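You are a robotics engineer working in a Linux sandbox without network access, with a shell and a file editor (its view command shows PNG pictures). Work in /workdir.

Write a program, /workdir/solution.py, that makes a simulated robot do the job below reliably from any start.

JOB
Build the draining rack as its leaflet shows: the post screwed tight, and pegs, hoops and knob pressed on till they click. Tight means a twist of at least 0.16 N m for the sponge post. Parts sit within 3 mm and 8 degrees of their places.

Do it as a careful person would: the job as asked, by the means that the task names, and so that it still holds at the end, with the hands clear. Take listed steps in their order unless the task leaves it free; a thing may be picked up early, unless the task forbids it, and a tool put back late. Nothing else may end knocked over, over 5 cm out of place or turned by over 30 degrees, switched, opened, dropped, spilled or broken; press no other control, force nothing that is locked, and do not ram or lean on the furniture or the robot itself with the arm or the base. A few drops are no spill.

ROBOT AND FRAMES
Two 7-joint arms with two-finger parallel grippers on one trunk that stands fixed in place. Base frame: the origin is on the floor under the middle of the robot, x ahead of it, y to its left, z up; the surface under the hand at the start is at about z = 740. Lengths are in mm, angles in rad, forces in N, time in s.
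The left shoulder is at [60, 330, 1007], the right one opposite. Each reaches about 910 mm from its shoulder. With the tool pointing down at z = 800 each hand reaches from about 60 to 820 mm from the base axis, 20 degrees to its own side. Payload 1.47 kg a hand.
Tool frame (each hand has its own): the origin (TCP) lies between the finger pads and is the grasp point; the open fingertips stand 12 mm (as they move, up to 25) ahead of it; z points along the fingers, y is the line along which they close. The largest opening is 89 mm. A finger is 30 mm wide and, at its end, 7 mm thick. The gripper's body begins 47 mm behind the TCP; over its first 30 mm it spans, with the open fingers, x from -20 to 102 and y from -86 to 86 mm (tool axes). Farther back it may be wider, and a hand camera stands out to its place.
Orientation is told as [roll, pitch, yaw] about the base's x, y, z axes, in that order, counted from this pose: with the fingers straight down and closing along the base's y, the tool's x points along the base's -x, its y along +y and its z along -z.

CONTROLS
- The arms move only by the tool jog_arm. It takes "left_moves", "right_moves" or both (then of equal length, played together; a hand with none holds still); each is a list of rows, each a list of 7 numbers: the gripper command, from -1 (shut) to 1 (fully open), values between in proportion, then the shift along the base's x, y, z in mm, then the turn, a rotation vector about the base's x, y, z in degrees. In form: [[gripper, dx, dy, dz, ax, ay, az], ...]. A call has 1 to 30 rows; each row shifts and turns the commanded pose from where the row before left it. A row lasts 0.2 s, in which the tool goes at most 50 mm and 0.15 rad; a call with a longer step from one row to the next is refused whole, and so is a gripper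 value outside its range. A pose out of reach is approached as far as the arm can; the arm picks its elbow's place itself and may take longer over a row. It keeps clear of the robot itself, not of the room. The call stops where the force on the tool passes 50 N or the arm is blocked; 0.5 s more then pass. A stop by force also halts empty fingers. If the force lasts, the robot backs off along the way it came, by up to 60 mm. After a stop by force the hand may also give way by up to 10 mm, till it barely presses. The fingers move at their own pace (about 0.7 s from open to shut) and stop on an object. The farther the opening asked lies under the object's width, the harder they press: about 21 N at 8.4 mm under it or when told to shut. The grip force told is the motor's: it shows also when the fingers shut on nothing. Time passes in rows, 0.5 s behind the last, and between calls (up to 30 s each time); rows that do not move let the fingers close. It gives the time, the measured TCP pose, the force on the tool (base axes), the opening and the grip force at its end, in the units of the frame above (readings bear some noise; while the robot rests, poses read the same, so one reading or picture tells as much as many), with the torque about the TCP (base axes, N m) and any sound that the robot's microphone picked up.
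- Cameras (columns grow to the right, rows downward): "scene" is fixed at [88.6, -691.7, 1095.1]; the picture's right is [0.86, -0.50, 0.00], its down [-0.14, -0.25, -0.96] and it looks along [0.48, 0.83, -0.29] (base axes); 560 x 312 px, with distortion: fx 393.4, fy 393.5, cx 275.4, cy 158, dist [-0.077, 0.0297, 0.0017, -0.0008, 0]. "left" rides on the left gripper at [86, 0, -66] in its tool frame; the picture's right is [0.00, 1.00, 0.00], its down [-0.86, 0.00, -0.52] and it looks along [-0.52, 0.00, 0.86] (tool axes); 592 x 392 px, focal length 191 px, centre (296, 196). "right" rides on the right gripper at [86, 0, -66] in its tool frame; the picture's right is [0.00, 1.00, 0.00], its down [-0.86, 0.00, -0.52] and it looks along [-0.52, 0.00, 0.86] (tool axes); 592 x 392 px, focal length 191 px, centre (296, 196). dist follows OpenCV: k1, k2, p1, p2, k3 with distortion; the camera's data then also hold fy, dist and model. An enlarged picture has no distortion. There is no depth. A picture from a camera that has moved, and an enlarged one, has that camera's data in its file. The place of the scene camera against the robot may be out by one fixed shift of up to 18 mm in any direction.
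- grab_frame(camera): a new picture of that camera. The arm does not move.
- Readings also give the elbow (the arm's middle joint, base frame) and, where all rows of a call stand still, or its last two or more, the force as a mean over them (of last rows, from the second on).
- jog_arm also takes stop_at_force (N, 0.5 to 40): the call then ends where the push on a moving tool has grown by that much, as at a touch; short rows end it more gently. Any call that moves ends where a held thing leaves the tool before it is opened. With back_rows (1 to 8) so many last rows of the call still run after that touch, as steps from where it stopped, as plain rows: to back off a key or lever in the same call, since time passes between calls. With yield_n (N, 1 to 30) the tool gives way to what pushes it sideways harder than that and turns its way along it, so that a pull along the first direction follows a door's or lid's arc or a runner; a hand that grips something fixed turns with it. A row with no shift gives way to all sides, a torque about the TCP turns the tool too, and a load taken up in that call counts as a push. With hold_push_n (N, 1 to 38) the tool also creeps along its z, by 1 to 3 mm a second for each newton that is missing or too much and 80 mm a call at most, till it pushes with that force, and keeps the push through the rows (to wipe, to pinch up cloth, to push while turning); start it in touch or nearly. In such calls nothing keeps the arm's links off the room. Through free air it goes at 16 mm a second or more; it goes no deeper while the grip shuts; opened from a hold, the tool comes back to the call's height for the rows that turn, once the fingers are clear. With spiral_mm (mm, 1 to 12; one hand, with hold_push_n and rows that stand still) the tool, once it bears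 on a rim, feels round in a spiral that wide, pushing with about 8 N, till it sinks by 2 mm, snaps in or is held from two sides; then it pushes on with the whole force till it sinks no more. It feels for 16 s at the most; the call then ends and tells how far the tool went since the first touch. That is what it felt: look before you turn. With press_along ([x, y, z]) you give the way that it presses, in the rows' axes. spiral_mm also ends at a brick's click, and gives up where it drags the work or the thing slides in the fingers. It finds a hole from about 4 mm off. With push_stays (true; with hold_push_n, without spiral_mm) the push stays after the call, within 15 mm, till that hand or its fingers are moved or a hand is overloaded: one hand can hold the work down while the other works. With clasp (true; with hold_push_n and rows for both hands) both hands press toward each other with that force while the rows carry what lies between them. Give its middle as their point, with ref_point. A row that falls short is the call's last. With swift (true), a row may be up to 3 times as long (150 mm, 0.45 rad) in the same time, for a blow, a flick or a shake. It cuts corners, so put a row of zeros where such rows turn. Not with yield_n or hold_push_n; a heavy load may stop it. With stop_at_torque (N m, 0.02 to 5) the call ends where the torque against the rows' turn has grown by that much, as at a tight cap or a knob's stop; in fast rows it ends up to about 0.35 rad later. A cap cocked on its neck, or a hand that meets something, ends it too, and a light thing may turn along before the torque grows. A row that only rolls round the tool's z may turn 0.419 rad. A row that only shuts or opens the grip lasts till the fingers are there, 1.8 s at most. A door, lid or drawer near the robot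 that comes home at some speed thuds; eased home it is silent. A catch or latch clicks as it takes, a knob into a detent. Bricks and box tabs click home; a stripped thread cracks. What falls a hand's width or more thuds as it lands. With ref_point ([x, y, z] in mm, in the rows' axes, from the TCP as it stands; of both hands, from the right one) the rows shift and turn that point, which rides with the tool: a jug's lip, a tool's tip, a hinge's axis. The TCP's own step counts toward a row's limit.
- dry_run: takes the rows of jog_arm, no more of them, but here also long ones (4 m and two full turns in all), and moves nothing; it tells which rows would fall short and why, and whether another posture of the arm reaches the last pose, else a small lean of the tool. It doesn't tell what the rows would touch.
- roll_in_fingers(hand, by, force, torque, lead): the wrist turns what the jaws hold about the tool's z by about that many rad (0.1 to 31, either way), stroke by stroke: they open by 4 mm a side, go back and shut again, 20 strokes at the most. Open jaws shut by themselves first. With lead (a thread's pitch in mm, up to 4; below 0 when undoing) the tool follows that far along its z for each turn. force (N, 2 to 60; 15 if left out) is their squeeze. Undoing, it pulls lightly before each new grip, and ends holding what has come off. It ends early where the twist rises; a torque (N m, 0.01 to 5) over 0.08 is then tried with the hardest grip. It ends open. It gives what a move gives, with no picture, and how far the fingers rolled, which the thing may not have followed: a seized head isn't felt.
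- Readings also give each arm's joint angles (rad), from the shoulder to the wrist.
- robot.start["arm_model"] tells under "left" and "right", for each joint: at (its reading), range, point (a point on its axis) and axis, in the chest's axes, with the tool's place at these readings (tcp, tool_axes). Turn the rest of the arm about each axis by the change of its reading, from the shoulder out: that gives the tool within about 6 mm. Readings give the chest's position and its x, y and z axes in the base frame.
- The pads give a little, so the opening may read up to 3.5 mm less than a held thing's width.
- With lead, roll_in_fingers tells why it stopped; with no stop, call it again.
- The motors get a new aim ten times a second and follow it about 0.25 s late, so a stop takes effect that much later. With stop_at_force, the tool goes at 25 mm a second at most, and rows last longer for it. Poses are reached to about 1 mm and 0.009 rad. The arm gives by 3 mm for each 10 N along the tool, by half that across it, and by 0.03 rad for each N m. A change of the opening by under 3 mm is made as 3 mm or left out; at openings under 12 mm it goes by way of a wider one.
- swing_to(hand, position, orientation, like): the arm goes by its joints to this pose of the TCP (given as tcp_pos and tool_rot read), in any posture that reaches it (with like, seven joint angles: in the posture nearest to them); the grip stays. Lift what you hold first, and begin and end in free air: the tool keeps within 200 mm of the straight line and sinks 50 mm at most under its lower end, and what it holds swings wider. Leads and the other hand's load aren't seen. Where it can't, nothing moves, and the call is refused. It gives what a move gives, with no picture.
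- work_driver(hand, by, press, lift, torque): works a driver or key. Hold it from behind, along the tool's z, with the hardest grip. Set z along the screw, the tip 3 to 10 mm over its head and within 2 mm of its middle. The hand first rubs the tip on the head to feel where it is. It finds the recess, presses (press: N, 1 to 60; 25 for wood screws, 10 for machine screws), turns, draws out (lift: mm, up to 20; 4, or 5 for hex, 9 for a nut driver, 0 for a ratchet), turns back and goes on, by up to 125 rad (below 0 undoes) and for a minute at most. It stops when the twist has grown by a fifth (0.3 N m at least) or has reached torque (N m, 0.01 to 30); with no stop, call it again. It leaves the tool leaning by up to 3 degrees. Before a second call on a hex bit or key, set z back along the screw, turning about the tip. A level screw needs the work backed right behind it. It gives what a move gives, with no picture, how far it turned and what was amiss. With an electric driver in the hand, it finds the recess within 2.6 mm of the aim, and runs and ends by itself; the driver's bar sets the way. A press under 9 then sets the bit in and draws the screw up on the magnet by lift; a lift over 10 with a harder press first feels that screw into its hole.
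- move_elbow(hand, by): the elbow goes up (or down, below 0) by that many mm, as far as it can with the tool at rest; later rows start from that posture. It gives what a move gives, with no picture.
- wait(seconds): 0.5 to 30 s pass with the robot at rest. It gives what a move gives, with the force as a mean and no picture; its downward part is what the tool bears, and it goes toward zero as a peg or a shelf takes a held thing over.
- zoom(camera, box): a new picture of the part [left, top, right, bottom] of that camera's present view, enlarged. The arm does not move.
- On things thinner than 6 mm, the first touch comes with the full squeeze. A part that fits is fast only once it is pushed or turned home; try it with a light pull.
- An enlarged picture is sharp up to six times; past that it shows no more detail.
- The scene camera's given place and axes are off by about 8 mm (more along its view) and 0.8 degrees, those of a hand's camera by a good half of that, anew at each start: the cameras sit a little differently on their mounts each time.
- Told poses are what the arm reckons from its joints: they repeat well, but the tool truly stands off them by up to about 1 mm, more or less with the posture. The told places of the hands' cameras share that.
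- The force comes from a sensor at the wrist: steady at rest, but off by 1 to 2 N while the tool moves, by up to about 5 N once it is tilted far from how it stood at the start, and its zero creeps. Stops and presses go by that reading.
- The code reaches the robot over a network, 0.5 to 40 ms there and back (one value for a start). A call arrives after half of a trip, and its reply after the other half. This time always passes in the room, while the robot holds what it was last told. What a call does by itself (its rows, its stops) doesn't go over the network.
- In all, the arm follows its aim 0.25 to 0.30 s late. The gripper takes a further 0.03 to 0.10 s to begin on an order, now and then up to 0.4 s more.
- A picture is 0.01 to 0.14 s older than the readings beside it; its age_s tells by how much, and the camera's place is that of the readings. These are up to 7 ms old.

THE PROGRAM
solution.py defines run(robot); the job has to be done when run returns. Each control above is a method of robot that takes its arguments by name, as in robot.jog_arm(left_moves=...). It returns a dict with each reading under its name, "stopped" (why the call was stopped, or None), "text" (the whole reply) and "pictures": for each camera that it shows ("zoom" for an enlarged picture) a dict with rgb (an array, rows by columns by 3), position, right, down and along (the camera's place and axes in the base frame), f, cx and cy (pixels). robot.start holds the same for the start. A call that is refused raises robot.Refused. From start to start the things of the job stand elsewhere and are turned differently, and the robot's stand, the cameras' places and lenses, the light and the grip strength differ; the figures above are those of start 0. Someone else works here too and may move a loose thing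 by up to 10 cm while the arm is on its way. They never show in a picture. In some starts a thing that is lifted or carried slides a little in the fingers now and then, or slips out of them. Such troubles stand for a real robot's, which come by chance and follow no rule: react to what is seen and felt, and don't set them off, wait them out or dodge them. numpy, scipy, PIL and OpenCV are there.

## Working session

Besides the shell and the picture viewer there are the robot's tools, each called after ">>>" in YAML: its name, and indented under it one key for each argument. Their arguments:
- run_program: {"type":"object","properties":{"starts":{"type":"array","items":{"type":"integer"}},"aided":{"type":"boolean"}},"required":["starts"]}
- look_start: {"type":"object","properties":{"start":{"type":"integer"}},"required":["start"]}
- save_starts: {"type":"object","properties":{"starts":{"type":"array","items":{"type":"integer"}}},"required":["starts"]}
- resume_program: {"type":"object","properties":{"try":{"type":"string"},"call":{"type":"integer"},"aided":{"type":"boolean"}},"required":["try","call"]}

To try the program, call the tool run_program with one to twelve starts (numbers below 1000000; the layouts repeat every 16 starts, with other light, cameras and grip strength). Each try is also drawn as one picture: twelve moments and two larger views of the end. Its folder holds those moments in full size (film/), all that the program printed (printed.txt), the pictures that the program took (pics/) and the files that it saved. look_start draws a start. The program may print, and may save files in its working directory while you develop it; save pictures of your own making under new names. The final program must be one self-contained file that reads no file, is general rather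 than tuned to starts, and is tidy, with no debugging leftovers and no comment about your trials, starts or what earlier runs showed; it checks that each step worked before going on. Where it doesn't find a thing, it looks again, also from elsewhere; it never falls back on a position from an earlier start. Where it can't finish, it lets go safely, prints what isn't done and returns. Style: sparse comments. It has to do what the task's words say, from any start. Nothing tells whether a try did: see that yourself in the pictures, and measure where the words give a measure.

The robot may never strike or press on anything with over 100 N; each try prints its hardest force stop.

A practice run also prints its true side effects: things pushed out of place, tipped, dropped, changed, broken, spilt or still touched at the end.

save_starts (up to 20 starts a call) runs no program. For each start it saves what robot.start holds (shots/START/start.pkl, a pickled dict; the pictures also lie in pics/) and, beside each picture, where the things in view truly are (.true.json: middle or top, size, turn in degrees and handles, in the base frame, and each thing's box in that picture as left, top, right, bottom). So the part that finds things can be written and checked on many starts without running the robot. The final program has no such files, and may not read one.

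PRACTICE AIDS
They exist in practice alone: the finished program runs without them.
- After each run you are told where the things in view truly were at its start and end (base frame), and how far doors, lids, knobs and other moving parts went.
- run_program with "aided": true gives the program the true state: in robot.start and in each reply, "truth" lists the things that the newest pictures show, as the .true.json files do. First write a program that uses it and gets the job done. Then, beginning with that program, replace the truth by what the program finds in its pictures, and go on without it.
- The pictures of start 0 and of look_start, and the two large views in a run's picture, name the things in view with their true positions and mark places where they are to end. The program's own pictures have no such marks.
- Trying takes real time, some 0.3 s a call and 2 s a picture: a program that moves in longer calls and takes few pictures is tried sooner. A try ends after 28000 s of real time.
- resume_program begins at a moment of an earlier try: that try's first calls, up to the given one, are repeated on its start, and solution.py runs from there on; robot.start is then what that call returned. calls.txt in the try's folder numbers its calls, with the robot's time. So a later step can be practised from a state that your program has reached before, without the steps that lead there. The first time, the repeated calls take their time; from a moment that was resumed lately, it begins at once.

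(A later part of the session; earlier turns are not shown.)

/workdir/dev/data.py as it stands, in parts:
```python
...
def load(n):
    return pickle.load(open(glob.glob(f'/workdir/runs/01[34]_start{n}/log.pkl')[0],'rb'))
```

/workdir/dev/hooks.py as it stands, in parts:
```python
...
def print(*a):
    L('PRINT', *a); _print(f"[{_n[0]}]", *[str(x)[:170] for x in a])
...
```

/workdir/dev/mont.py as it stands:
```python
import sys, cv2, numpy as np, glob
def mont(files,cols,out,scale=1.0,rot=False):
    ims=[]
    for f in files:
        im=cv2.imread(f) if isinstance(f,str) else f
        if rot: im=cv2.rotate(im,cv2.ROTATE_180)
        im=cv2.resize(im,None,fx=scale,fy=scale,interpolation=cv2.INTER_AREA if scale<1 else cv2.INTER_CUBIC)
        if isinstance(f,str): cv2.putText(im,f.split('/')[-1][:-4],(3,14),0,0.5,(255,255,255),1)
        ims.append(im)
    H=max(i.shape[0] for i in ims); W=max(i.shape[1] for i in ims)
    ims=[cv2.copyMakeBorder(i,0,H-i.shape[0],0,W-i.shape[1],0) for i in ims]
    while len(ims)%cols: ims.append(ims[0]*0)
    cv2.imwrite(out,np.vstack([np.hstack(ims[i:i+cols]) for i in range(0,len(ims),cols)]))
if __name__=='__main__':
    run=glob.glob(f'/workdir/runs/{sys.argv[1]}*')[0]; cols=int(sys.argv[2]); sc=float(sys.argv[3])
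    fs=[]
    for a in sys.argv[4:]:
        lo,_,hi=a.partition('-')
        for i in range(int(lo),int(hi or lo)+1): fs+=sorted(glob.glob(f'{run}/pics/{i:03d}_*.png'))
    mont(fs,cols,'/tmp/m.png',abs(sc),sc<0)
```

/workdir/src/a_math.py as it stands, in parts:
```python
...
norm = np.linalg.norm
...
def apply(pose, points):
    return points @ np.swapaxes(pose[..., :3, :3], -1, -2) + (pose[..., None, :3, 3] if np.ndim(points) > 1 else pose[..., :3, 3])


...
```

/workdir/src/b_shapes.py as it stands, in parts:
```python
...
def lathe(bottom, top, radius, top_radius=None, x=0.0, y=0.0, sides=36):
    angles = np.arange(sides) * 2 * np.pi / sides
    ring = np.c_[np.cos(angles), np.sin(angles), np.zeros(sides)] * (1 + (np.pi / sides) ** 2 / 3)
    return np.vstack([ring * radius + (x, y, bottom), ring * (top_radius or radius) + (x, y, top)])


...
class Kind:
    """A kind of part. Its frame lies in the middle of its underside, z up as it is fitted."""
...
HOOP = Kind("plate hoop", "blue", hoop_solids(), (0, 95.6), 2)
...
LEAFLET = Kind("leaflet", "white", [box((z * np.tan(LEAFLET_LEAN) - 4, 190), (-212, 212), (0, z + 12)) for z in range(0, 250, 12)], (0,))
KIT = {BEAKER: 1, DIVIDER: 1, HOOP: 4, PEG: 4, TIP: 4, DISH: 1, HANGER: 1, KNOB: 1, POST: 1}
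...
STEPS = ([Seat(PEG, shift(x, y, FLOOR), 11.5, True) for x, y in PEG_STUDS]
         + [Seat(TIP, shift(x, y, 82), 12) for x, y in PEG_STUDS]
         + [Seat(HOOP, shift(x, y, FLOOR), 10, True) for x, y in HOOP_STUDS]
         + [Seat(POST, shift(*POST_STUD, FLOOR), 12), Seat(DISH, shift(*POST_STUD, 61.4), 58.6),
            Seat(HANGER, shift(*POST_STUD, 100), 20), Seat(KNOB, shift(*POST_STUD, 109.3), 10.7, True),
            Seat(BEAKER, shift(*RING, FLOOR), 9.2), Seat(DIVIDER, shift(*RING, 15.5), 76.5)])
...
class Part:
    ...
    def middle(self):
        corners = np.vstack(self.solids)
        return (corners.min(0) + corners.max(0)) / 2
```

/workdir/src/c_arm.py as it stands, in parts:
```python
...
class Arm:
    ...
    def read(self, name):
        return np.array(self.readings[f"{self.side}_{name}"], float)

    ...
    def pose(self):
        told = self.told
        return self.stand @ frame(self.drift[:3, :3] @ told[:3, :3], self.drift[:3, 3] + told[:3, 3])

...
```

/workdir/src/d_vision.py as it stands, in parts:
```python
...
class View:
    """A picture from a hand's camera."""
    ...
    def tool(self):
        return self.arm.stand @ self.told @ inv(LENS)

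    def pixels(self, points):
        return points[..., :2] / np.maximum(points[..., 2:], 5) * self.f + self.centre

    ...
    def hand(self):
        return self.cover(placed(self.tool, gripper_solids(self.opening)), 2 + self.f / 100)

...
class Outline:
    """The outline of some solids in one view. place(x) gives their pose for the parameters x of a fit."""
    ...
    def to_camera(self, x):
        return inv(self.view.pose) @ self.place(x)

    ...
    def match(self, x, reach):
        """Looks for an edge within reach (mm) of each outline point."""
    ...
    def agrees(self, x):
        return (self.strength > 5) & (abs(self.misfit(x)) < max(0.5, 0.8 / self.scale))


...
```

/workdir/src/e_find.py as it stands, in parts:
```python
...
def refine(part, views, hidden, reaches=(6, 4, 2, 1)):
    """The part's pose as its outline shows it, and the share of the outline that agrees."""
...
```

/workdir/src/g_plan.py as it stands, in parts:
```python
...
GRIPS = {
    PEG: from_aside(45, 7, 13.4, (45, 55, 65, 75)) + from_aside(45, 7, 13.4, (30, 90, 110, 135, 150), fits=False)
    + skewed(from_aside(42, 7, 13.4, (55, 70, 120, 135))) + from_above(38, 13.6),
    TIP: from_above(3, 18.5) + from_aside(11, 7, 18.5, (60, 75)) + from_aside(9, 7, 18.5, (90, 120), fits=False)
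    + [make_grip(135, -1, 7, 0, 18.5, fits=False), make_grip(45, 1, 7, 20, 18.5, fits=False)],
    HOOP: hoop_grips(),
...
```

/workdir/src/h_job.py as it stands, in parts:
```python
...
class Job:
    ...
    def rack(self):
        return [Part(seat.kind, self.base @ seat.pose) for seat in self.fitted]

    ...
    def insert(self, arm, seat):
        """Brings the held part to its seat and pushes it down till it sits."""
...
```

View /workdir/runs/015_start16/film.png

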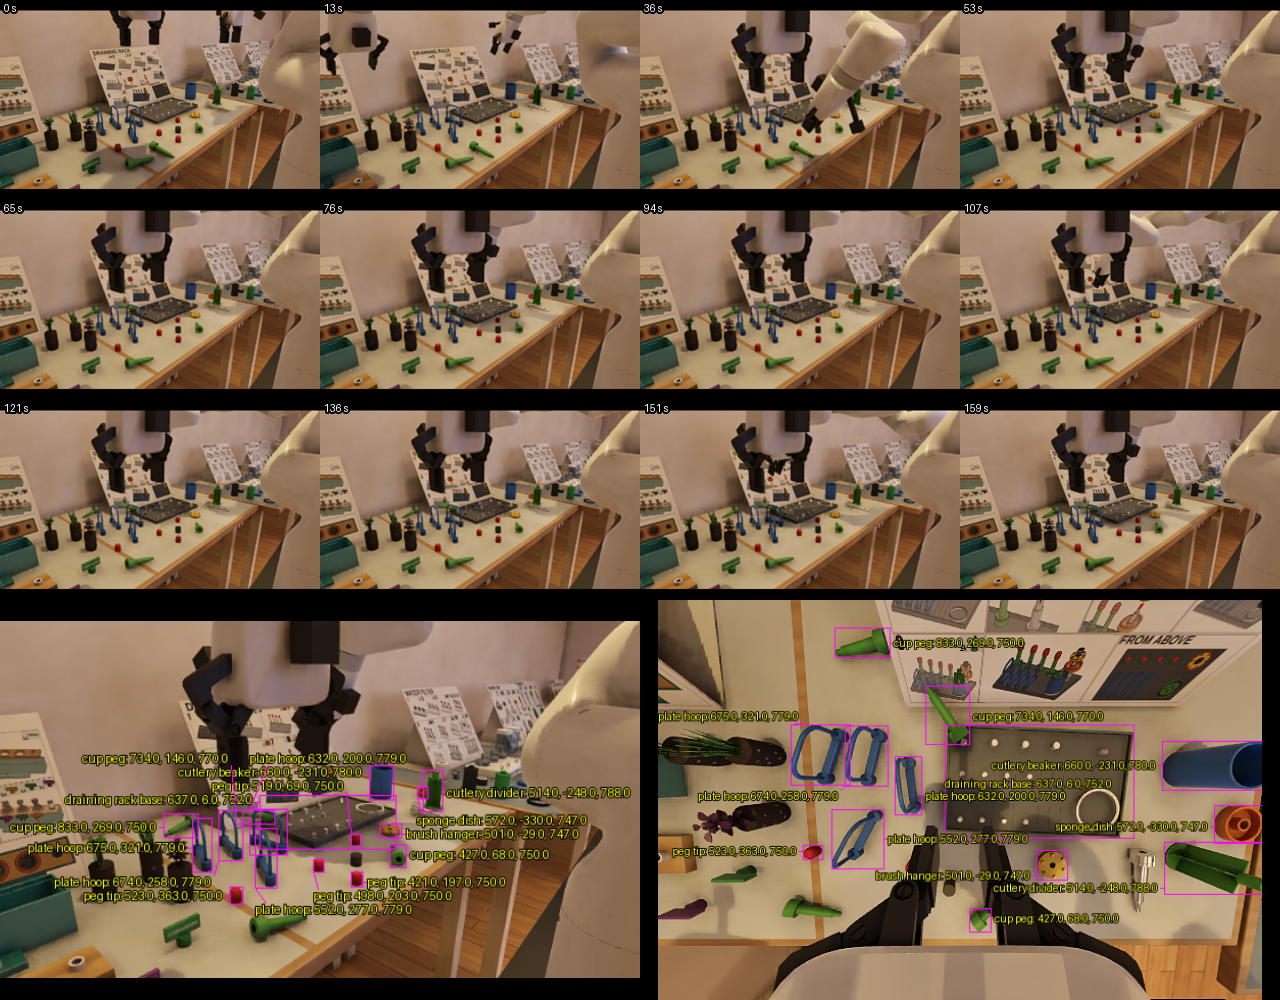

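```bash
cd /workdir && sed -n 20,32p runs/015_start16/calls.txt | cut -c1-400; tail -25 runs/015_start16/printed.txt | cut -c1-400; ls runs/015_start16/film runs/015_start16/pics | head -60; sed -n 120,200p runs/015_start19/log.txt | cut -c1-200
```

```text
20 36.0 s jog_arm
21 36.0 s zoom
22 37.2 s jog_arm
23 39.1 s jog_arm
24 40.3 s jog_arm
25 46.1 s jog_arm
26 46.5 s jog_arm
27 48.7 s jog_arm
28 48.8 s grab_frame
29 50.8 s jog_arm
30 50.8 s grab_frame
31 52.7 s jog_arm
32 52.7 s grab_frame
[26] cup peg: the cup peg has slipped out of the fingers
Traceback (most recent call last):
  File "solution.py", line 1474, in run
    try: dev_run(robot) if 'dev_run' in globals() else _run(robot)
         ~~~~~~~^^^^^^^
  File "solution.py", line 1483, in dev_run
    for i in which: job.do(STEPS[i])
                    ~~~~~~^^^^^^^^^^
  File "solution.py", line 1428, in g
    r = f(self, *a, **k)
  File "solution.py", line 1401, in do
    raise Trouble(f"the {seat.kind.name} could not be fitted")
<run_path>.Trouble: the cup peg could not be fitted

wall 242 sim 159
runs/015_start16/film:
00_0s.png
01_13s.png
02_36s.png
03_53s.png
04_65s.png
05_76s.png
06_94s.png
07_107s.png
08_121s.png
09_136s.png
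10_151s.png
11_159s.png

runs/015_start16/pics:
000_left.json
000_left.png
000_right.json
000_right.png
000_scene.json
000_scene.png
003_left.json
003_left.png
004_right.json
004_right.png
006_left.json
006_left.png
007_right.json
007_right.png
009_left.json
009_left.png
010_right.json
010_right.png
013_left.json
013_left.png
014_right.json
014_right.png
016_left.json
016_left.png
017_right.json
017_right.png
019_left.json
019_left.png
020_right.json
020_right.png
025_zoom.json
025_zoom.png
033_right.json
033_right.png
035_right.json
035_right.png
038_right.json
038_right.png
040_zoom.json
040_zoom.png
042_right.json
042_right.png
045_right.json
045_right.png
047_right.json
[146 266]     jog_arm l 10 {'hold_push_n': 8, 'spiral_mm': 4, 'press_along': [0, 0, -1]} [ 674.3 -176.5  890.6] F [-1.8 -1.8  8.9] w 20.7  
[146 266]  click
[147 268]     jog_arm l 6 {'stop_at_force': 20} [ 674.7 -176.9  889.5] F [-5.8  1.6 17.6] w 20.7  snap
[148 270]     grip 35.0 34.8 0.0 [ 675.5 -176.7  889.7] [ 0.3  0.6 -0.7]
[149 271] PRINT knob: the left hand did not get through (None)
[149 271]  recover
[150 272]  survey
[170 292] stock [('beaker', 422, -236), ('divider', 796, -392), ('hoop', 692, 247), ('hoop', 598, 136), ('hoop', 662, 83), ('hoop', 691, 194), ('peg', 387, -97), ('peg', 579, 214), ('peg', 424, 103), 
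[170 292] PRINT knob: no knob is within reach
[170 292]  recover
[170 292]  survey
[189 314] stock [('beaker', 422, -237), ('divider', 795, -393), ('hoop', 692, 247), ('hoop', 598, 136), ('hoop', 662, 83), ('hoop', 691, 194), ('peg', 580, 214), ('peg', 369, -19), ('peg', 389, -99), 
[189 314] PRINT knob: no knob is within reach
[189 314]  recover
[189 314]  survey
[208 336] stock [('beaker', 422, -237), ('divider', 796, -393), ('hoop', 692, 247), ('hoop', 597, 136), ('hoop', 662, 83), ('hoop', 691, 194), ('peg', 579, 215), ('peg', 369, -19), ('peg', 388, -99), 
[208 336] PRINT knob: no knob is within reach
[208 336]  recover
[208 336]  survey
[227 359] stock [('beaker', 422, -235), ('divider', 796, -393), ('hoop', 692, 247), ('hoop', 662, 83), ('hoop', 691, 194), ('hoop', 597, 136), ('peg', 387, -97), ('peg', 579, 214), ('peg', 424, 103), 
[227 359] PRINT knob: no knob is within reach
[227 359]  recover
[227 359]  survey
[246 379] stock [('beaker', 422, -237), ('divider', 796, -393), ('hoop', 661, 83), ('hoop', 692, 247), ('hoop', 597, 136), ('hoop', 691, 194), ('peg', 388, -99), ('peg', 580, 214), ('peg', 369, -19), 
[246 379] PRINT knob: no knob is within reach
[246 379]  recover
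[246 379]  survey
[265 401] stock [('beaker', 422, -237), ('divider', 796, -393), ('hoop', 597, 136), ('hoop', 692, 247), ('hoop', 662, 83), ('hoop', 691, 194), ('peg', 369, -20), ('peg', 579, 214), ('peg', 388, -99), 
[265 401] PRINT knob: no knob is within reach
[265 401]  recover
[265 401]  survey
[284 424] stock [('beaker', 421, -236), ('divider', 796, -393), ('hoop', 692, 247), ('hoop', 662, 83), ('hoop', 598, 136), ('hoop', 691, 194), ('peg', 387, -98), ('peg', 579, 215), ('peg', 424, 103), 
[284 424] PRINT knob: no knob is within reach
[284 424]  recover
[284 424]  survey
[303 444] stock [('beaker', 422, -236), ('divider', 796, -393), ('hoop', 692, 248), ('hoop', 597, 137), ('hoop', 691, 194), ('hoop', 661, 84), ('peg', 387, -97), ('peg', 579, 214), ('peg', 425, 103), 
[303 444] PRINT knob: no knob is within reach
[303 444]  recover
[303 444]  survey
[322 466] stock [('beaker', 422, -237), ('divider', 796, -393), ('hoop', 662, 83), ('hoop', 597, 136), ('hoop', 691, 247), ('hoop', 691, 194), ('peg', 369, -19), ('peg', 389, -99), ('peg', 579, 215), 
[322 466] PRINT knob: no knob is within reach
[322 466]  recover
[322 466]  survey
[341 488] stock [('beaker', 422, -236), ('divider', 796, -393), ('hoop', 692, 247), ('hoop', 662, 83), ('hoop', 597, 136), ('hoop', 691, 194), ('peg', 580, 214), ('peg', 369, -19), ('peg', 389, -99), 
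[341 488] PRINT knob: no knob is within reach
[341 488]  recover
[341 488]  survey
[360 510] stock [('beaker', 422, -237), ('divider', 796, -393), ('hoop', 692, 247), ('hoop', 662, 83), ('hoop', 598, 136), ('hoop', 691, 194), ('peg', 387, -97), ('peg', 369, -19), ('peg', 580, 214), 
[360 510] PRINT knob: no knob is within reach
[360 510]  recover
[360 510]  survey
[379 531] stock [('beaker', 422, -237), ('divider', 796, -392), ('hoop', 692, 248), ('hoop', 662, 83), ('hoop', 598, 136), ('hoop', 691, 194), ('peg', 580, 214), ('peg', 387, -97), ('peg', 369, -20), 
[379 531] PRINT knob: no knob is within reach
[379 531]  recover
[379 531]  survey
[398 553] stock [('beaker', 422, -237), ('divider', 796, -393), ('hoop', 692, 247), ('hoop', 662, 83), ('hoop', 598, 136), ('hoop', 691, 194), ('peg', 369, -19), ('peg', 387, -97), ('peg', 580, 214), 
[398 553] PRINT knob: no knob is within reach
[398 553]  recover
[398 553]  survey
[417 576] stock [('beaker', 422, -235), ('divider', 796, -393), ('hoop', 692, 247), ('hoop', 661, 83), ('hoop', 691, 194), ('hoop', 598, 136), ('peg', 387, -97), ('peg', 579, 214), ('peg', 425, 103), 
[417 576] PRINT knob: no knob is within reach
[417 576]  recover
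[417 576]  survey
[436 597] stock [('beaker', 422, -235), ('divider', 796, -393), ('hoop', 692, 248), ('hoop', 662, 83), ('hoop', 691, 194), ('hoop', 598, 136), ('peg', 388, -98), ('peg', 579, 214), ('peg', 424, 103), 
[436 597] PRINT knob: no knob is within reach
[436 597]  recover
[436 597] Traceback (most recent call last):
  File "solution.py", line 1474, in run
    try: dev_run(robot) if 'dev_run' in globals() else _run(robot)
         ~~~~~~~^^^^^^^
  File "solution.py", line 1483, in dev_run
    for i in which: job.do(STEPS[i])
                    ~~~~~~^^^^^^^^^^
  File "solution.py", line 1428, in g
    r = f(self, *a, **k)
  File "solution.py", line 1401, in do
    raise Trouble(f"the {seat.kind.name} could not be fitted")
<run_path>.Trouble: the knob could not be fitted
```

```bash
cd /workdir && grep -n -B12 -A3 "did not get through" runs/015_start17/log.txt runs/015_start18/log.txt | cut -c1-230 | head -90; grep -l "left the tool" runs/*/printed.txt runs/*/calls.txt runs/*/log.txt 2>/dev/null
```

```text
runs/015_start17/log.txt-112-[130 193]    sight_load q 0.76 n 46 [ 0.3  0.1 -1.2  0.   2.9 -0. ]
runs/015_start17/log.txt-113-[130 193]    sight_rack q 0.80 n 321 [-0.1 -0.2  0.1  0. ]
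runs/015_start17/log.txt-114-[133 197]     jog_arm r 9 {'stop_at_force': 5} [ 681.6 -114.6  891.4] F [-0.2  0.   0.9] w 20.8 stopped in row 8 (right hand): TOUCH 
runs/015_start17/log.txt-115-[134 206]     jog_arm r 10 {'hold_push_n': 8, 'spiral_mm': 4, 'press_along': [0, 0, -1]} [ 676.5 -122.3  891.3] F [3.7 1.7 8.8] w 20.8  
runs/015_start17/log.txt-116-[136 208]     jog_arm r 1 {'stop_at_force': 7} [ 680.3 -115.   907.3] F [-0.1  0.   0.1] w 20.8  
runs/015_start17/log.txt-117-[137 208]    sight_load q 0.78 n 45 [-0.4  0.  -0.5 -0.   1.4 -0. ]
runs/015_start17/log.txt-118-[137 208]    sight_rack q 0.62 n 297 [ 5.  -1.6  0.3 -2.6]
runs/015_start17/log.txt-119-[140 211]     jog_arm r 9 {'stop_at_force': 5} [ 675.2 -122.2  899.9] F [-0.1 -0.1  0.1] w 20.8 stopped in row 4 (right hand): TOUCH 
runs/015_start17/log.txt-120-[141 227]     jog_arm r 10 {'hold_push_n': 8, 'spiral_mm': 4, 'press_along': [0, 0, -1]} [ 675.9 -137.1  891.5] F [-1.1  3.3  7. ] w 20.8  
runs/015_start17/log.txt-121-[141 227]  click
runs/015_start17/log.txt-122-[142 228]     jog_arm r 6 {'stop_at_force': 20} [ 676.  -136.8  890.2] F [-7.2  1.6 18.9] w 20.8  snap
runs/015_start17/log.txt-123-[143 230]     grip 35.0 34.8 0.0 [ 677.1 -137.   889.8] [-0.1  0.1  0.2]
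runs/015_start17/log.txt:124:[144 230] PRINT knob: the right hand did not get through (None)
runs/015_start17/log.txt-125-[144 230]  recover
runs/015_start17/log.txt-126-[145 231]  survey
runs/015_start17/log.txt-127-[166 251] stock [('beaker', 504, -224), ('divider', 735, -273), ('hoop', 643, 231), ('hoop', 674, 161), ('hoop', 586, 360), ('hoop', 661, 281), ('peg', 771, 286), ('peg', 382, 245), ('peg', 459, 198), 
--
runs/015_start18/log.txt-35-[54 80]    sight_part q 0.36 n 240 [-0.7  0.  -0.7]
runs/015_start18/log.txt-36-[56 83]     jog_arm l 5 {'stop_at_force': 7} [638.   61.8 831. ] F [-0.2 -0.5 -0.4] w 19.2  
runs/015_start18/log.txt-37-[57 84]     grip 0 6.0 27.3 [637.9  61.8 831. ] [-0.4 -0.2 -0.3]
runs/015_start18/log.txt-38-[57 84]  insert
runs/015_start18/log.txt-39-[59 86]     jog_arm l 1 {'stop_at_force': 7} [644.7   0.1 862.1] F [-0.3 -0.2 -0.3] w 6.0  
runs/015_start18/log.txt-40-[60 86]    sight_load q 0.70 n 157 [-0.  -0.2 -0.2  0.9  0.1 -0.3]
runs/015_start18/log.txt-41-[60 86]    sight_rack q 0.55 n 328 [-1.2 -0.1 -1.  -0.3]
runs/015_start18/log.txt-42-[63 91]     jog_arm l 9 {'stop_at_force': 5} [646.1   2.4 845. ] F [-0.3  0.   0.3] w 6.0 stopped in row 9 (left hand): TOUCH 
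runs/015_start18/log.txt-43-[63 91]  click
runs/015_start18/log.txt-44-[64 93]     jog_arm l 6 {'stop_at_force': 20} [646.4   1.  844.4] F [-4.3  0.2 14. ] w 6.0  
runs/015_start18/log.txt-45-[65 95]     jog_arm l 8 {'stop_at_force': 32} [649.1   2.  834.6] F [-4.7  2.6 19.6] w 5.5  snap
runs/015_start18/log.txt-46-[66 97]     grip 19.7 20.0 0.0 [649.    2.1 834.4] [ 0.2 -0.3 -0.1]
runs/015_start18/log.txt:47:[67 98] PRINT plate hoop: the left hand did not get through (None)
runs/015_start18/log.txt-48-[67 98]  recover
runs/015_start18/log.txt-49-[68 98] PRINT plate hoop: no plate hoop is within reach
runs/015_start18/log.txt-50-[68 98]  recover
runs/015_start16/log.txt
```

```bash
cd /workdir && cat > solution.py <<'P'
def run(robot):
    def show(r):
        print(r['t'], r['right_tcp_pos'], r['right_contact_force'], r['stopped'])
        print(r['text'][:600])
    show(robot.start)
    g = 35/44.5-1
    show(robot.jog_arm(right_moves=[[g,0,0,20,0,0,0]]*2))
    show(robot.jog_arm(right_moves=[[g,0,0,0,0,0,0]]))
P
```

```text
(no output)
```

>>> resume_program:
  try: "015_start17"
  call: 143

```text
start 17: the program ran to its end; ended at 231 s after 2 calls; force stops 0; side effects: none; picture: runs/016_start17/film.png
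truly, at the start (base frame, mm): draining rack base middle [637.0, -20.0, 752.0], turned -91.0 degrees; peg tip middle [451.0, 313.0, 750.0], turned -16.0 degrees; peg tip middle [410.0, 347.0, 750.0], turned 73.0 degrees; peg tip middle [512.0, 212.0, 750.0], turned -100.0 degrees; peg tip middle [561.0, 153.0, 750.0], turned -41.0 degrees; cutlery beaker middle [505.0, -222.0, 780.0], turned 59.0 degrees; cutlery divider middle [734.0, -273.0, 788.0], turned 74.0 degrees; sponge dish middle [406.0, -268.0, 747.0], turned 86.0 degrees; brush hanger middle [440.0, 36.0, 747.0], turned 83.0 degrees; plate hoop middle [587.0, 361.0, 779.0], turned -104.0 degrees; plate hoop middle [662.0, 282.0, 779.0], turned -84.0 degrees; plate hoop middle [643.0, 232.0, 779.0], turned -91.0 degrees; plate hoop middle [674.0, 162.0, 779.0], turned -104.0 degrees; cup peg middle [768.0, 284.0, 750.0], turned -68.0 degrees; cup peg middle [463.0, 196.0, 750.0], turned -139.0 degrees; cup peg middle [381.0, 250.0, 750.0], turned -141.0 degrees
truly, at the end (base frame, mm): draining rack base middle [639.0, -37.0, 752.0], turned -96.0 degrees; peg tip middle [451.0, 313.0, 750.0], turned -16.0 degrees; peg tip middle [410.0, 347.0, 750.0], turned 73.0 degrees; peg tip middle [512.0, 212.0, 750.0], turned -100.0 degrees; peg tip middle [561.0, 153.0, 750.0], turned -41.0 degrees; cutlery beaker middle [505.0, -222.0, 780.0], turned 59.0 degrees; cutlery divider middle [734.0, -273.0, 788.0], turned 74.0 degrees; sponge dish middle [679.0, -137.0, 810.0], turned -10.0 degrees; brush hanger middle [678.0, -137.0, 851.0], turned 24.0 degrees; plate hoop middle [587.0, 361.0, 779.0], turned -104.0 degrees; plate hoop middle [662.0, 282.0, 779.0], turned -84.0 degrees; plate hoop middle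 [643.0, 232.0, 779.0], turned -91.0 degrees; plate hoop middle [674.0, 162.0, 779.0], turned -104.0 degrees; cup peg middle [768.0, 284.0, 750.0], turned -68.0 degrees; cup peg middle [463.0, 196.0, 750.0], turned -139.0 degrees; cup peg middle [381.0, 250.0, 750.0], turned -141.0 degrees
229.7 [676.6, -135.3, 889.2] [-0.1, 0.1, 0.2] None
t: 229.7
left_tcp_pos: [329.1, 450.3, 1000.2]
left_tool_rot: [0.007, 0.004, -3.14]
left_contact_force: [0.2, 0.3, 0.1]
left_mean force: [0.29, 0.26, 0.05]
left_ft_torque: [-0.05, 0.03, -0.01]
left_grip_width: 88.8
left_finger_force: 0.1
left_joint angles: [-0.103, -0.66, -0.258, 2.501, -0.155, 1.285, -0.264]
left_elbow: [-80.0, 329.1, 1270.1]
right_tcp_pos: [676.6, -135.3, 889.2]
right_tool_rot: [-0.009, 0.349, 2.532]
right_contact_force: [-0.1, 0.1, 0.2]
right_mean force: [-0.41, 0.13, 0.45]
right_ft_torque: [-0.01, 0.01, -0.01]
right_grip_width: 34.8
right_finger_force: 0.0
right_joint angle
230.6 [674.7, -139.7, 913.6] [-0.2, 0.0, -0.1] None
t: 230.6
left_tcp_pos: [329.2, 450.3, 1000.2]
left_tool_rot: [0.007, 0.004, -3.14]
left_contact_force: [0.2, 0.1, -0.1]
left_ft_torque: [-0.02, 0.02, -0.01]
left_grip_width: 88.8
left_finger_force: 0.0
left_joint angles: [-0.103, -0.658, -0.258, 2.501, -0.155, 1.285, -0.264]
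left_elbow: [-80.0, 329.1, 1270.1]
right_tcp_pos: [674.7, -139.7, 913.6]
right_tool_rot: [0.007, 0.34, 2.538]
right_contact_force: [-0.2, 0.0, -0.1]
right_ft_torque: [0.0, -0.01, 0.0]
right_grip_width: 34.4
right_finger_force: 0.1
right_joint angles: [0.403, 0.504, -0.024, 1.583, -0.354, 0.901, 1.187]
right_elbow: [232.9, 
231.3 [675.0, -139.5, 914.2] [-0.1, 0.0, 0.2] None
t: 231.3
left_tcp_pos: [329.1, 450.3, 1000.2]
left_tool_rot: [0.007, 0.004, -3.14]
left_contact_force: [0.3, 0.3, -0.1]
left_mean force: [0.24, 0.17, -0.03]
left_ft_torque: [-0.04, 0.04, -0.01]
left_grip_width: 88.8
left_finger_force: 0.0
left_joint angles: [-0.103, -0.658, -0.258, 2.501, -0.155, 1.285, -0.264]
left_elbow: [-80.0, 329.1, 1270.1]
right_tcp_pos: [675.0, -139.5, 914.2]
right_tool_rot: [0.007, 0.342, 2.538]
right_contact_force: [-0.1, 0.0, 0.2]
right_mean force: [-0.14, -0.03, 0.13]
right_ft_torque: [0.01, 0.0, 0.0]
right_grip_width: 34.8
right_finger_force: 0.1
right_joint angles
```

```bash
cd /workdir && cat > solution.py <<'P'
def run(robot):
    def show(tag, r):
        print(tag, r['t'], r['left_tcp_pos'], r['left_tool_rot'], r['left_contact_force'], r['left_grip_width'], r['stopped'], r.get('heard'))
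        return r
    r = show('start', robot.start); print([k for k in r]); print(r['text'][-500:])
    g = -1
    r = show('push 11', robot.jog_arm(left_moves=[[g,0,0,-11/6,0,0,0]]*6, stop_at_force=20)); print(r['text'][-200:])
    show('wait', robot.wait(seconds=1))
    show('zero', robot.jog_arm(left_moves=[[g,0,0,0,0,0,0]]*3))
    show('up 11', robot.jog_arm(left_moves=[[g,0,0,11/3,0,0,0]]*3))
    show('zero', robot.jog_arm(left_moves=[[g,0,0,0,0,0,0]]*3))
    r = show('touch', robot.jog_arm(left_moves=[[g,0,0,-2,0,0,0]]*10, stop_at_force=5))
    for i in range(5):
        show('plain 2', robot.jog_arm(left_moves=[[g,0,0,-2,0,0,0]]))
    show('up 10', robot.jog_arm(left_moves=[[g,0,0,5,0,0,0]]*2))
    r = show('push 30', robot.jog_arm(left_moves=[[g,0,0,-2,0,0,0]]*15, stop_at_force=25))
    g = 20/44.5-1
    show('open', robot.jog_arm(left_moves=[[g,0,0,0,0,0,0]]))
    show('up 40', robot.jog_arm(left_moves=[[g,0,0,20,0,0,0]]*2))
P
```

```text
(no output)
```

>>> resume_program:
  try: "015_start18"
  call: 63

```text
start 18: the program ran to its end; ended at 109 s after 15 calls; force stops 0; side effects: none; picture: runs/017_start18/film.png
truly, at the start (base frame, mm): draining rack base middle [687.0, -112.0, 752.0], turned -87.0 degrees; peg tip middle [548.0, 149.0, 750.0], turned -41.0 degrees; peg tip middle [645.0, 131.0, 750.0], turned 73.0 degrees; peg tip middle [484.0, 94.0, 750.0], turned 40.0 degrees; peg tip middle [591.0, 191.0, 750.0], turned 1.0 degrees; cutlery beaker middle [686.0, -332.0, 780.0], turned -86.0 degrees; cutlery divider middle [819.0, -404.0, 788.0], turned 55.0 degrees; sponge dish middle [560.0, -329.0, 747.0], turned 162.0 degrees; brush hanger middle [473.0, -316.0, 747.0], turned 72.0 degrees; plate hoop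 middle [785.0, 256.0, 779.0], turned -78.0 degrees; plate hoop middle [689.0, 191.0, 779.0], turned -82.0 degrees; plate hoop middle [735.0, 131.0, 779.0], turned -80.0 degrees; plate hoop middle [647.0, 64.0, 779.0], turned -84.0 degrees; cup peg middle [449.0, 264.0, 750.0], turned 178.0 degrees; cup peg middle [526.0, 5.0, 750.0], turned 176.0 degrees; cup peg middle [534.0, -141.0, 750.0], turned -100.0 degrees
truly, at the end (base frame, mm): draining rack base middle [687.0, -112.0, 752.0], turned -87.0 degrees; peg tip middle [548.0, 149.0, 750.0], turned -41.0 degrees; peg tip middle [645.0, 131.0, 750.0], turned 73.0 degrees; peg tip middle [484.0, 94.0, 750.0], turned 40.0 degrees; peg tip middle [591.0, 191.0, 750.0], turned 1.0 degrees; cutlery beaker middle [654.0, -210.0, 792.0], turned -53.0 degrees; cutlery divider middle [653.0, -211.0, 804.0], turned 94.0 degrees; sponge dish middle [560.0, -329.0, 747.0], turned 162.0 degrees; brush hanger middle [473.0, -316.0, 747.0], turned 72.0 degrees; plate hoop middle [785.0, 256.0, 779.0], turned -78.0 degrees; plate hoop middle [689.0, 191.0, 779.0], turned -82.0 degrees; plate hoop middle [735.0, 131.0, 779.0], turned -80.0 degrees; plate hoop middle [655.0, 2.0, 791.0], turned -87.0 degrees; cup peg middle [449.0, 264.0, 750.0], turned 178.0 degrees; cup peg middle [526.0, 5.0, 750.0], turned 176.0 degrees; cup peg middle [534.0, -141.0, 750.0], turned -100.0 degrees
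right_joint angles', 'right_elbow', "left joints allow a turn about the tool's z of", 'chest position', 'chest axes', 'stopped in row 9 (left hand)', 'pictures', 'arm_model']
e: [0.0, 0.03, 0.0]
right_grip_width: 88.5
right_finger_force: 0.0
right_joint angles: [0.738, -1.038, -0.791, 2.454, -0.656, 1.56, 0.269]
right_elbow: [-88.0, -515.0, 1186.9]
left joints allow a turn about the tool's z of: [4.014, -2.793]
chest position: [-0.1, 0.0, 1006.9]
chest axes: [[1.0, 0.0, 0.0], [0.0, 1.0, 0.0], [0.0, 0.0, 1.0]]
stopped in row 9 (left hand): the force on the tool changed by as much as was asked; the commanded pose now lies on the row's line, as far along as the tool got
push 11 92.6 [645.4, 0.8, 845.1] [0.021, 0.005, -3.091] [-4.3, 0.2, 14.0] 6.0 None None
lbow: [-88.0, -515.0, 1186.9]
left joints allow a turn about the tool's z of: [4.014, -2.793]
chest position: [-0.5, 0.0, 1006.9]
chest axes: [[1.0, 0.0, 0.0004], [0.0, 1.0, 0.0], [-0.0004, 0.0, 1.0]]
wait 94.1 [645.4, 0.4, 845.0] [0.021, 0.005, -3.091] [-4.5, 0.2, 13.9] 6.0 None None
zero 95.3 [645.4, 0.3, 845.0] [0.021, 0.005, -3.091] [-4.6, 0.6, 13.8] 6.0 None None
up 11 96.5 [644.9, 2.7, 845.3] [0.018, 0.005, -3.089] [0.6, -1.3, -0.1] 6.0 None None
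zero 97.7 [644.9, 2.7, 845.3] [0.018, 0.005, -3.089] [0.7, -1.3, -0.1] 6.0 None None
touch 99.1 [645.2, 2.5, 845.3] [0.016, 0.003, -3.089] [-0.4, -0.5, 0.4] 6.0 stopped in row 4 (left hand): the force on the tool changed by as much as was asked; the commanded pose now lies on the row's line, as far along as the tool got None
plain 2 99.9 [645.4, 2.3, 845.2] [0.016, 0.005, -3.087] [-0.8, -0.4, 2.7] 6.0 None None
plain 2 100.7 [645.2, 2.3, 845.2] [0.016, 0.007, -3.087] [-0.9, -0.1, 4.9] 6.0 None None
plain 2 101.5 [645.2, 2.2, 845.0] [0.016, 0.007, -3.087] [-1.9, 0.4, 7.4] 6.0 None None
plain 2 102.3 [645.3, 2.1, 844.9] [0.017, 0.007, -3.089] [-3.3, 0.5, 10.0] 6.0 None None
plain 2 103.1 [645.5, 1.3, 844.8] [0.019, 0.005, -3.091] [-4.0, 0.3, 12.4] 6.0 None None
up 10 104.1 [645.1, 2.9, 845.1] [0.017, 0.005, -3.089] [0.3, -1.2, 0.3] 6.0 None None
push 30 106.8 [645.6, 2.2, 843.8] [0.023, 0.005, -3.091] [-0.7, -0.4, 1.2] 6.0 stopped in row 11 (left hand): the force on the tool changed by as much as was asked; the commanded pose now lies on the row's line, as far along as the tool got snap
open 107.8 [644.9, 3.7, 843.4] [0.016, 0.007, -3.091] [-0.3, -0.2, -0.4] 20.0 None None
up 40 108.8 [645.0, 3.3, 883.1] [0.016, 0.007, -3.091] [-0.3, -0.3, -0.7] 20.0 None None
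```

```bash
cd /workdir && cat > dev/env.py <<'P'
import glob,sys,types,pickle,time
sys.path.insert(0,'/workdir/dev')
for _f in sorted(glob.glob('/workdir/src/[a-z]_*.py')): exec(compile(open(_f).read(),_f,'exec'))
from mont import mont
np.set_printoptions(precision=2,suppress=True,linewidth=190)
KINDS={k.name:k for k in KIT}
class FakeArm:
    def __init__(s,side,st=None,opening=89):
        s.side=side; s.mount=s.stand=np.eye(4); s.white=None; s.opening=opening
        if st: s.__dict__.update(st)
def pickles(path):
    out=[]
    with open(path,'rb') as f:
        while True:
            try: out.append(pickle.load(f))
            except EOFError: return out
def rundir(run): return glob.glob(f'/workdir/runs/{run}*')[0]
def load_views(run):
    E=pickles(rundir(run)+'/views.pkl'); last=E[-1]['state']; V=[]
    for e in E:
        st=e['state']; s=e['side']; p=dict(e['pic']); p['rgb']=cv2.imdecode(p['rgb'],1)
        a=FakeArm(s,last['arms'][s],st['readings'][s+'_grip_width']); v=View(a,p); v.state=st; v.stack=e['stack']; v.truth=e['truth']; v.call=st['call']; V.append(v)
    return V
def fake_job(st):
    j=Job.__new__(Job); j.base=st['base']; j.leaflet=Part(LEAFLET,st['leaflet']); j.loose=[Part(KINDS[n],p) for n,p in st['loose']]
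    j.fitted=[STEPS[i] for i in st['fitted']]; j.hold=st['hold']; j.decoys=[]; j.area=st['area']; j.bounds=st['bounds']; j.move=None
    if st['move']: k=KINDS[st['move'][0]]; j.move=types.SimpleNamespace(part=Part(k,np.eye(4)),grip=GRIPS[k][st['move'][1]])
    return j
def draw(view,outs,xs,S=1,crop=None):
    im=cv2.resize(view.rgb[...,::-1],None,fx=S,fy=S,interpolation=cv2.INTER_CUBIC); allp=[]
    for o,x in zip(outs,xs):
        if o.view is not view: continue
        o.match(x,1); ok=o.agrees(x); px=(view.pixels(apply(o.to_camera(x),o.points))+.5)*S-.5; allp+=list(px)
        for (u,v),k in zip(px,ok):
            if 0<=u<im.shape[1]-1 and 0<=v<im.shape[0]-1: cv2.circle(im,(int(round(u)),int(round(v))),S//3,(255,255,0) if k else (255,0,255),-1)
    if crop and allp:
        a=np.maximum(np.min(allp,0)-crop,0).astype(int); b=(np.max(allp,0)+crop).astype(int); im=im[a[1]:b[1],a[0]:b[0]]
    return im
def show_parts(view,parts,S=1,crop=None):
    return draw(view,[Outline(view,p.kind.solids,p.kind.colour,lambda x,p=p:p.pose) for p in parts],[None]*len(parts),S,crop)
P
cat > /tmp/t.py <<'P'
exec(open('/workdir/dev/env.py').read())
ims=[]
for run in('015_start19','015_start17'):
    V=load_views(run)
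    for i,v in enumerate(V):
        if 'sits' in v.stack or 'tighten' in v.stack: print(run,v.call,v.stack[:3],v.state['fitted'],round(v.f))
        if ('sits' in v.stack) and v.state['fitted'][-1] in(12,14):
            j=fake_job(V[i+1].state); ims.append(show_parts(v,j.rack(),3,30))
mont(ims,4,'/tmp/m.png')
P
python3 /tmp/t.py
```

```text
015_start19 73 ['tighten', 'fill', 'do'] [12] 458
015_start19 85 ['sits', 'fill', 'do'] [12] 638
015_start19 102 ['sits', 'fill', 'do'] [12, 13] 435
015_start19 119 ['sits', 'fill', 'do'] [12, 13, 14] 488
015_start17 71 ['tighten', 'fill', 'do'] [12] 321
015_start17 91 ['sits', 'fill', 'do'] [12] 295
015_start17 107 ['sits', 'fill', 'do'] [12, 13] 407
015_start17 122 ['sits', 'fill', 'do'] [12, 13, 14] 432
```

View /tmp/m.png

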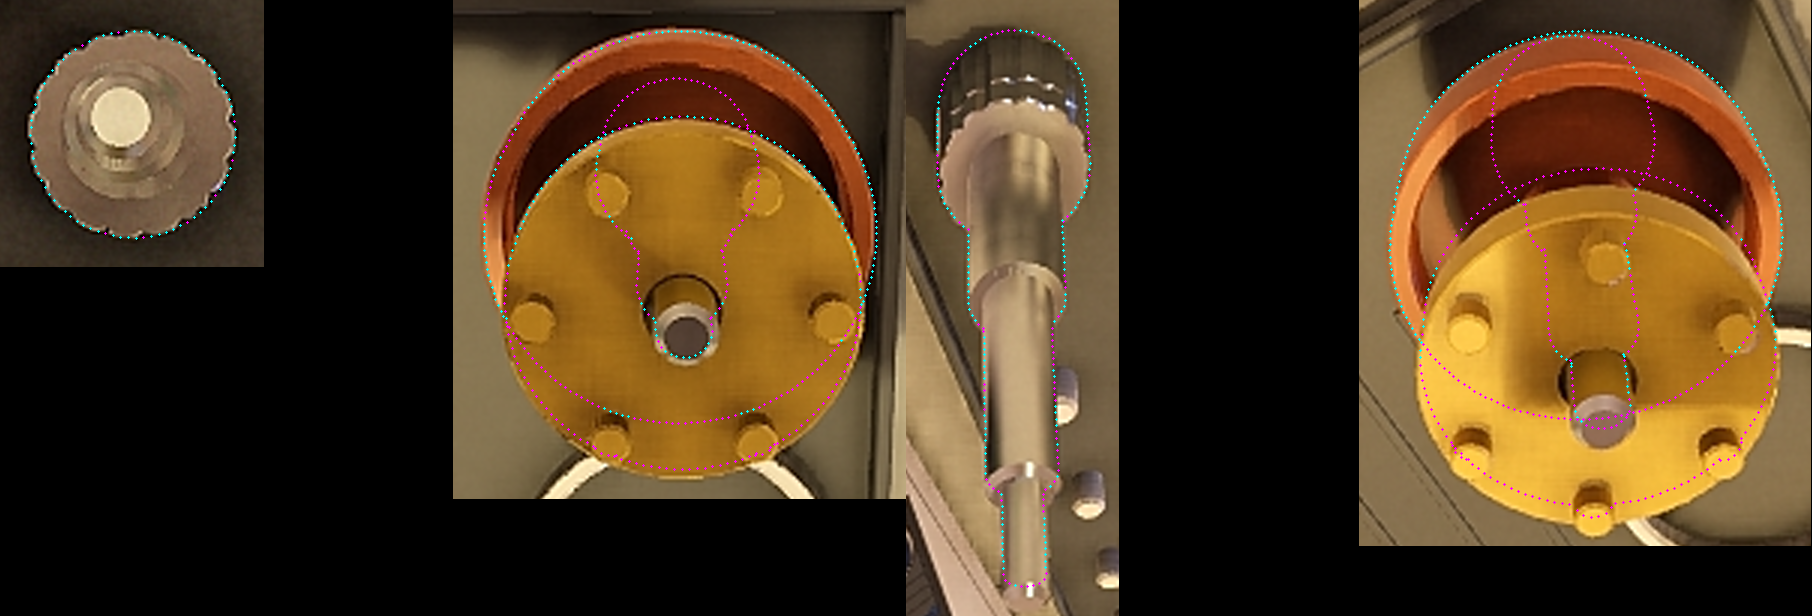

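```bash
cd /workdir && cat > /tmp/t.py <<'P'
exec(open('/workdir/dev/env.py').read())
ims=[]
P2=Kind("p","steel",[lathe(0, 17, 15), lathe(17, 50, 9), lathe(50, 92, 6.0), lathe(92, 112, 3.7),lathe(112,113,3.7,2.7)],(97.2,0))
for run in('015_start19','015_start17'):
    V=load_views(run)
    for i,v in enumerate(V):
        st=V[min(i+1,len(V)-1)].state
        if 'tighten' in v.stack or ('sits' in v.stack and st['fitted']==[12] and run[-1]=='7'):
            ims.append(show_parts(v,[Part(P2,st['base']@STEPS[12].pose)],4,30))
        if 'sight_part' in v.stack and not v.state['fitted']:
            p=[Part(P2,q) for n,q in v.state['loose'] if 'post' in n][0]
            p.pose,q=refine(p,[v],[v.hand()]); print(q)
            if p.pose[2,2]<.5 or run[-1]=='7': ims.append(show_parts(v,[p],4,30))
mont(ims,6,'/tmp/m.png',.8)
V=load_views('015_start18'); ims=[]
for i,v in enumerate(V):
    if 'sight_part' in v.stack and len(v.state['fitted'])==2:
        st=V[i+1].state; ps=[Part(HOOP,q) for n,q in v.state['loose'] if 'hoop' in n]; p=min(ps,key=lambda p:norm(p.middle[:2]-(647,64)))
        p.pose,q=refine(p,[v],[v.hand()]); print(q); ims.append(show_parts(v,[p],3,30))
    if 'insert' in v.stack and len(v.state['fitted'])==2:
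        ims.append(show_parts(v,[Part(HOOP,v.tool@V[i+1].state['hold'] if V[i+1].state['hold'] is not None else v.tool@v.state['hold'])],3,30))
mont(ims,3,'/tmp/m2.png',1)
P
python3 /tmp/t.py
```

```text
0.7364016736401674
0.7209302325581395
0.7923875432525952
0.7457627118644068
0.36065573770491804Traceback (most recent call last):
  File "/tmp/t.py", line 21, in <module>
    ims.append(show_parts(v,[Part(HOOP,v.tool@V[i+1].state['hold'] if V[i+1].state['hold'] is not None else v.tool@v.state['hold'])],3,30))
                                                                      ~^^^^^
IndexError: list index out of range
```

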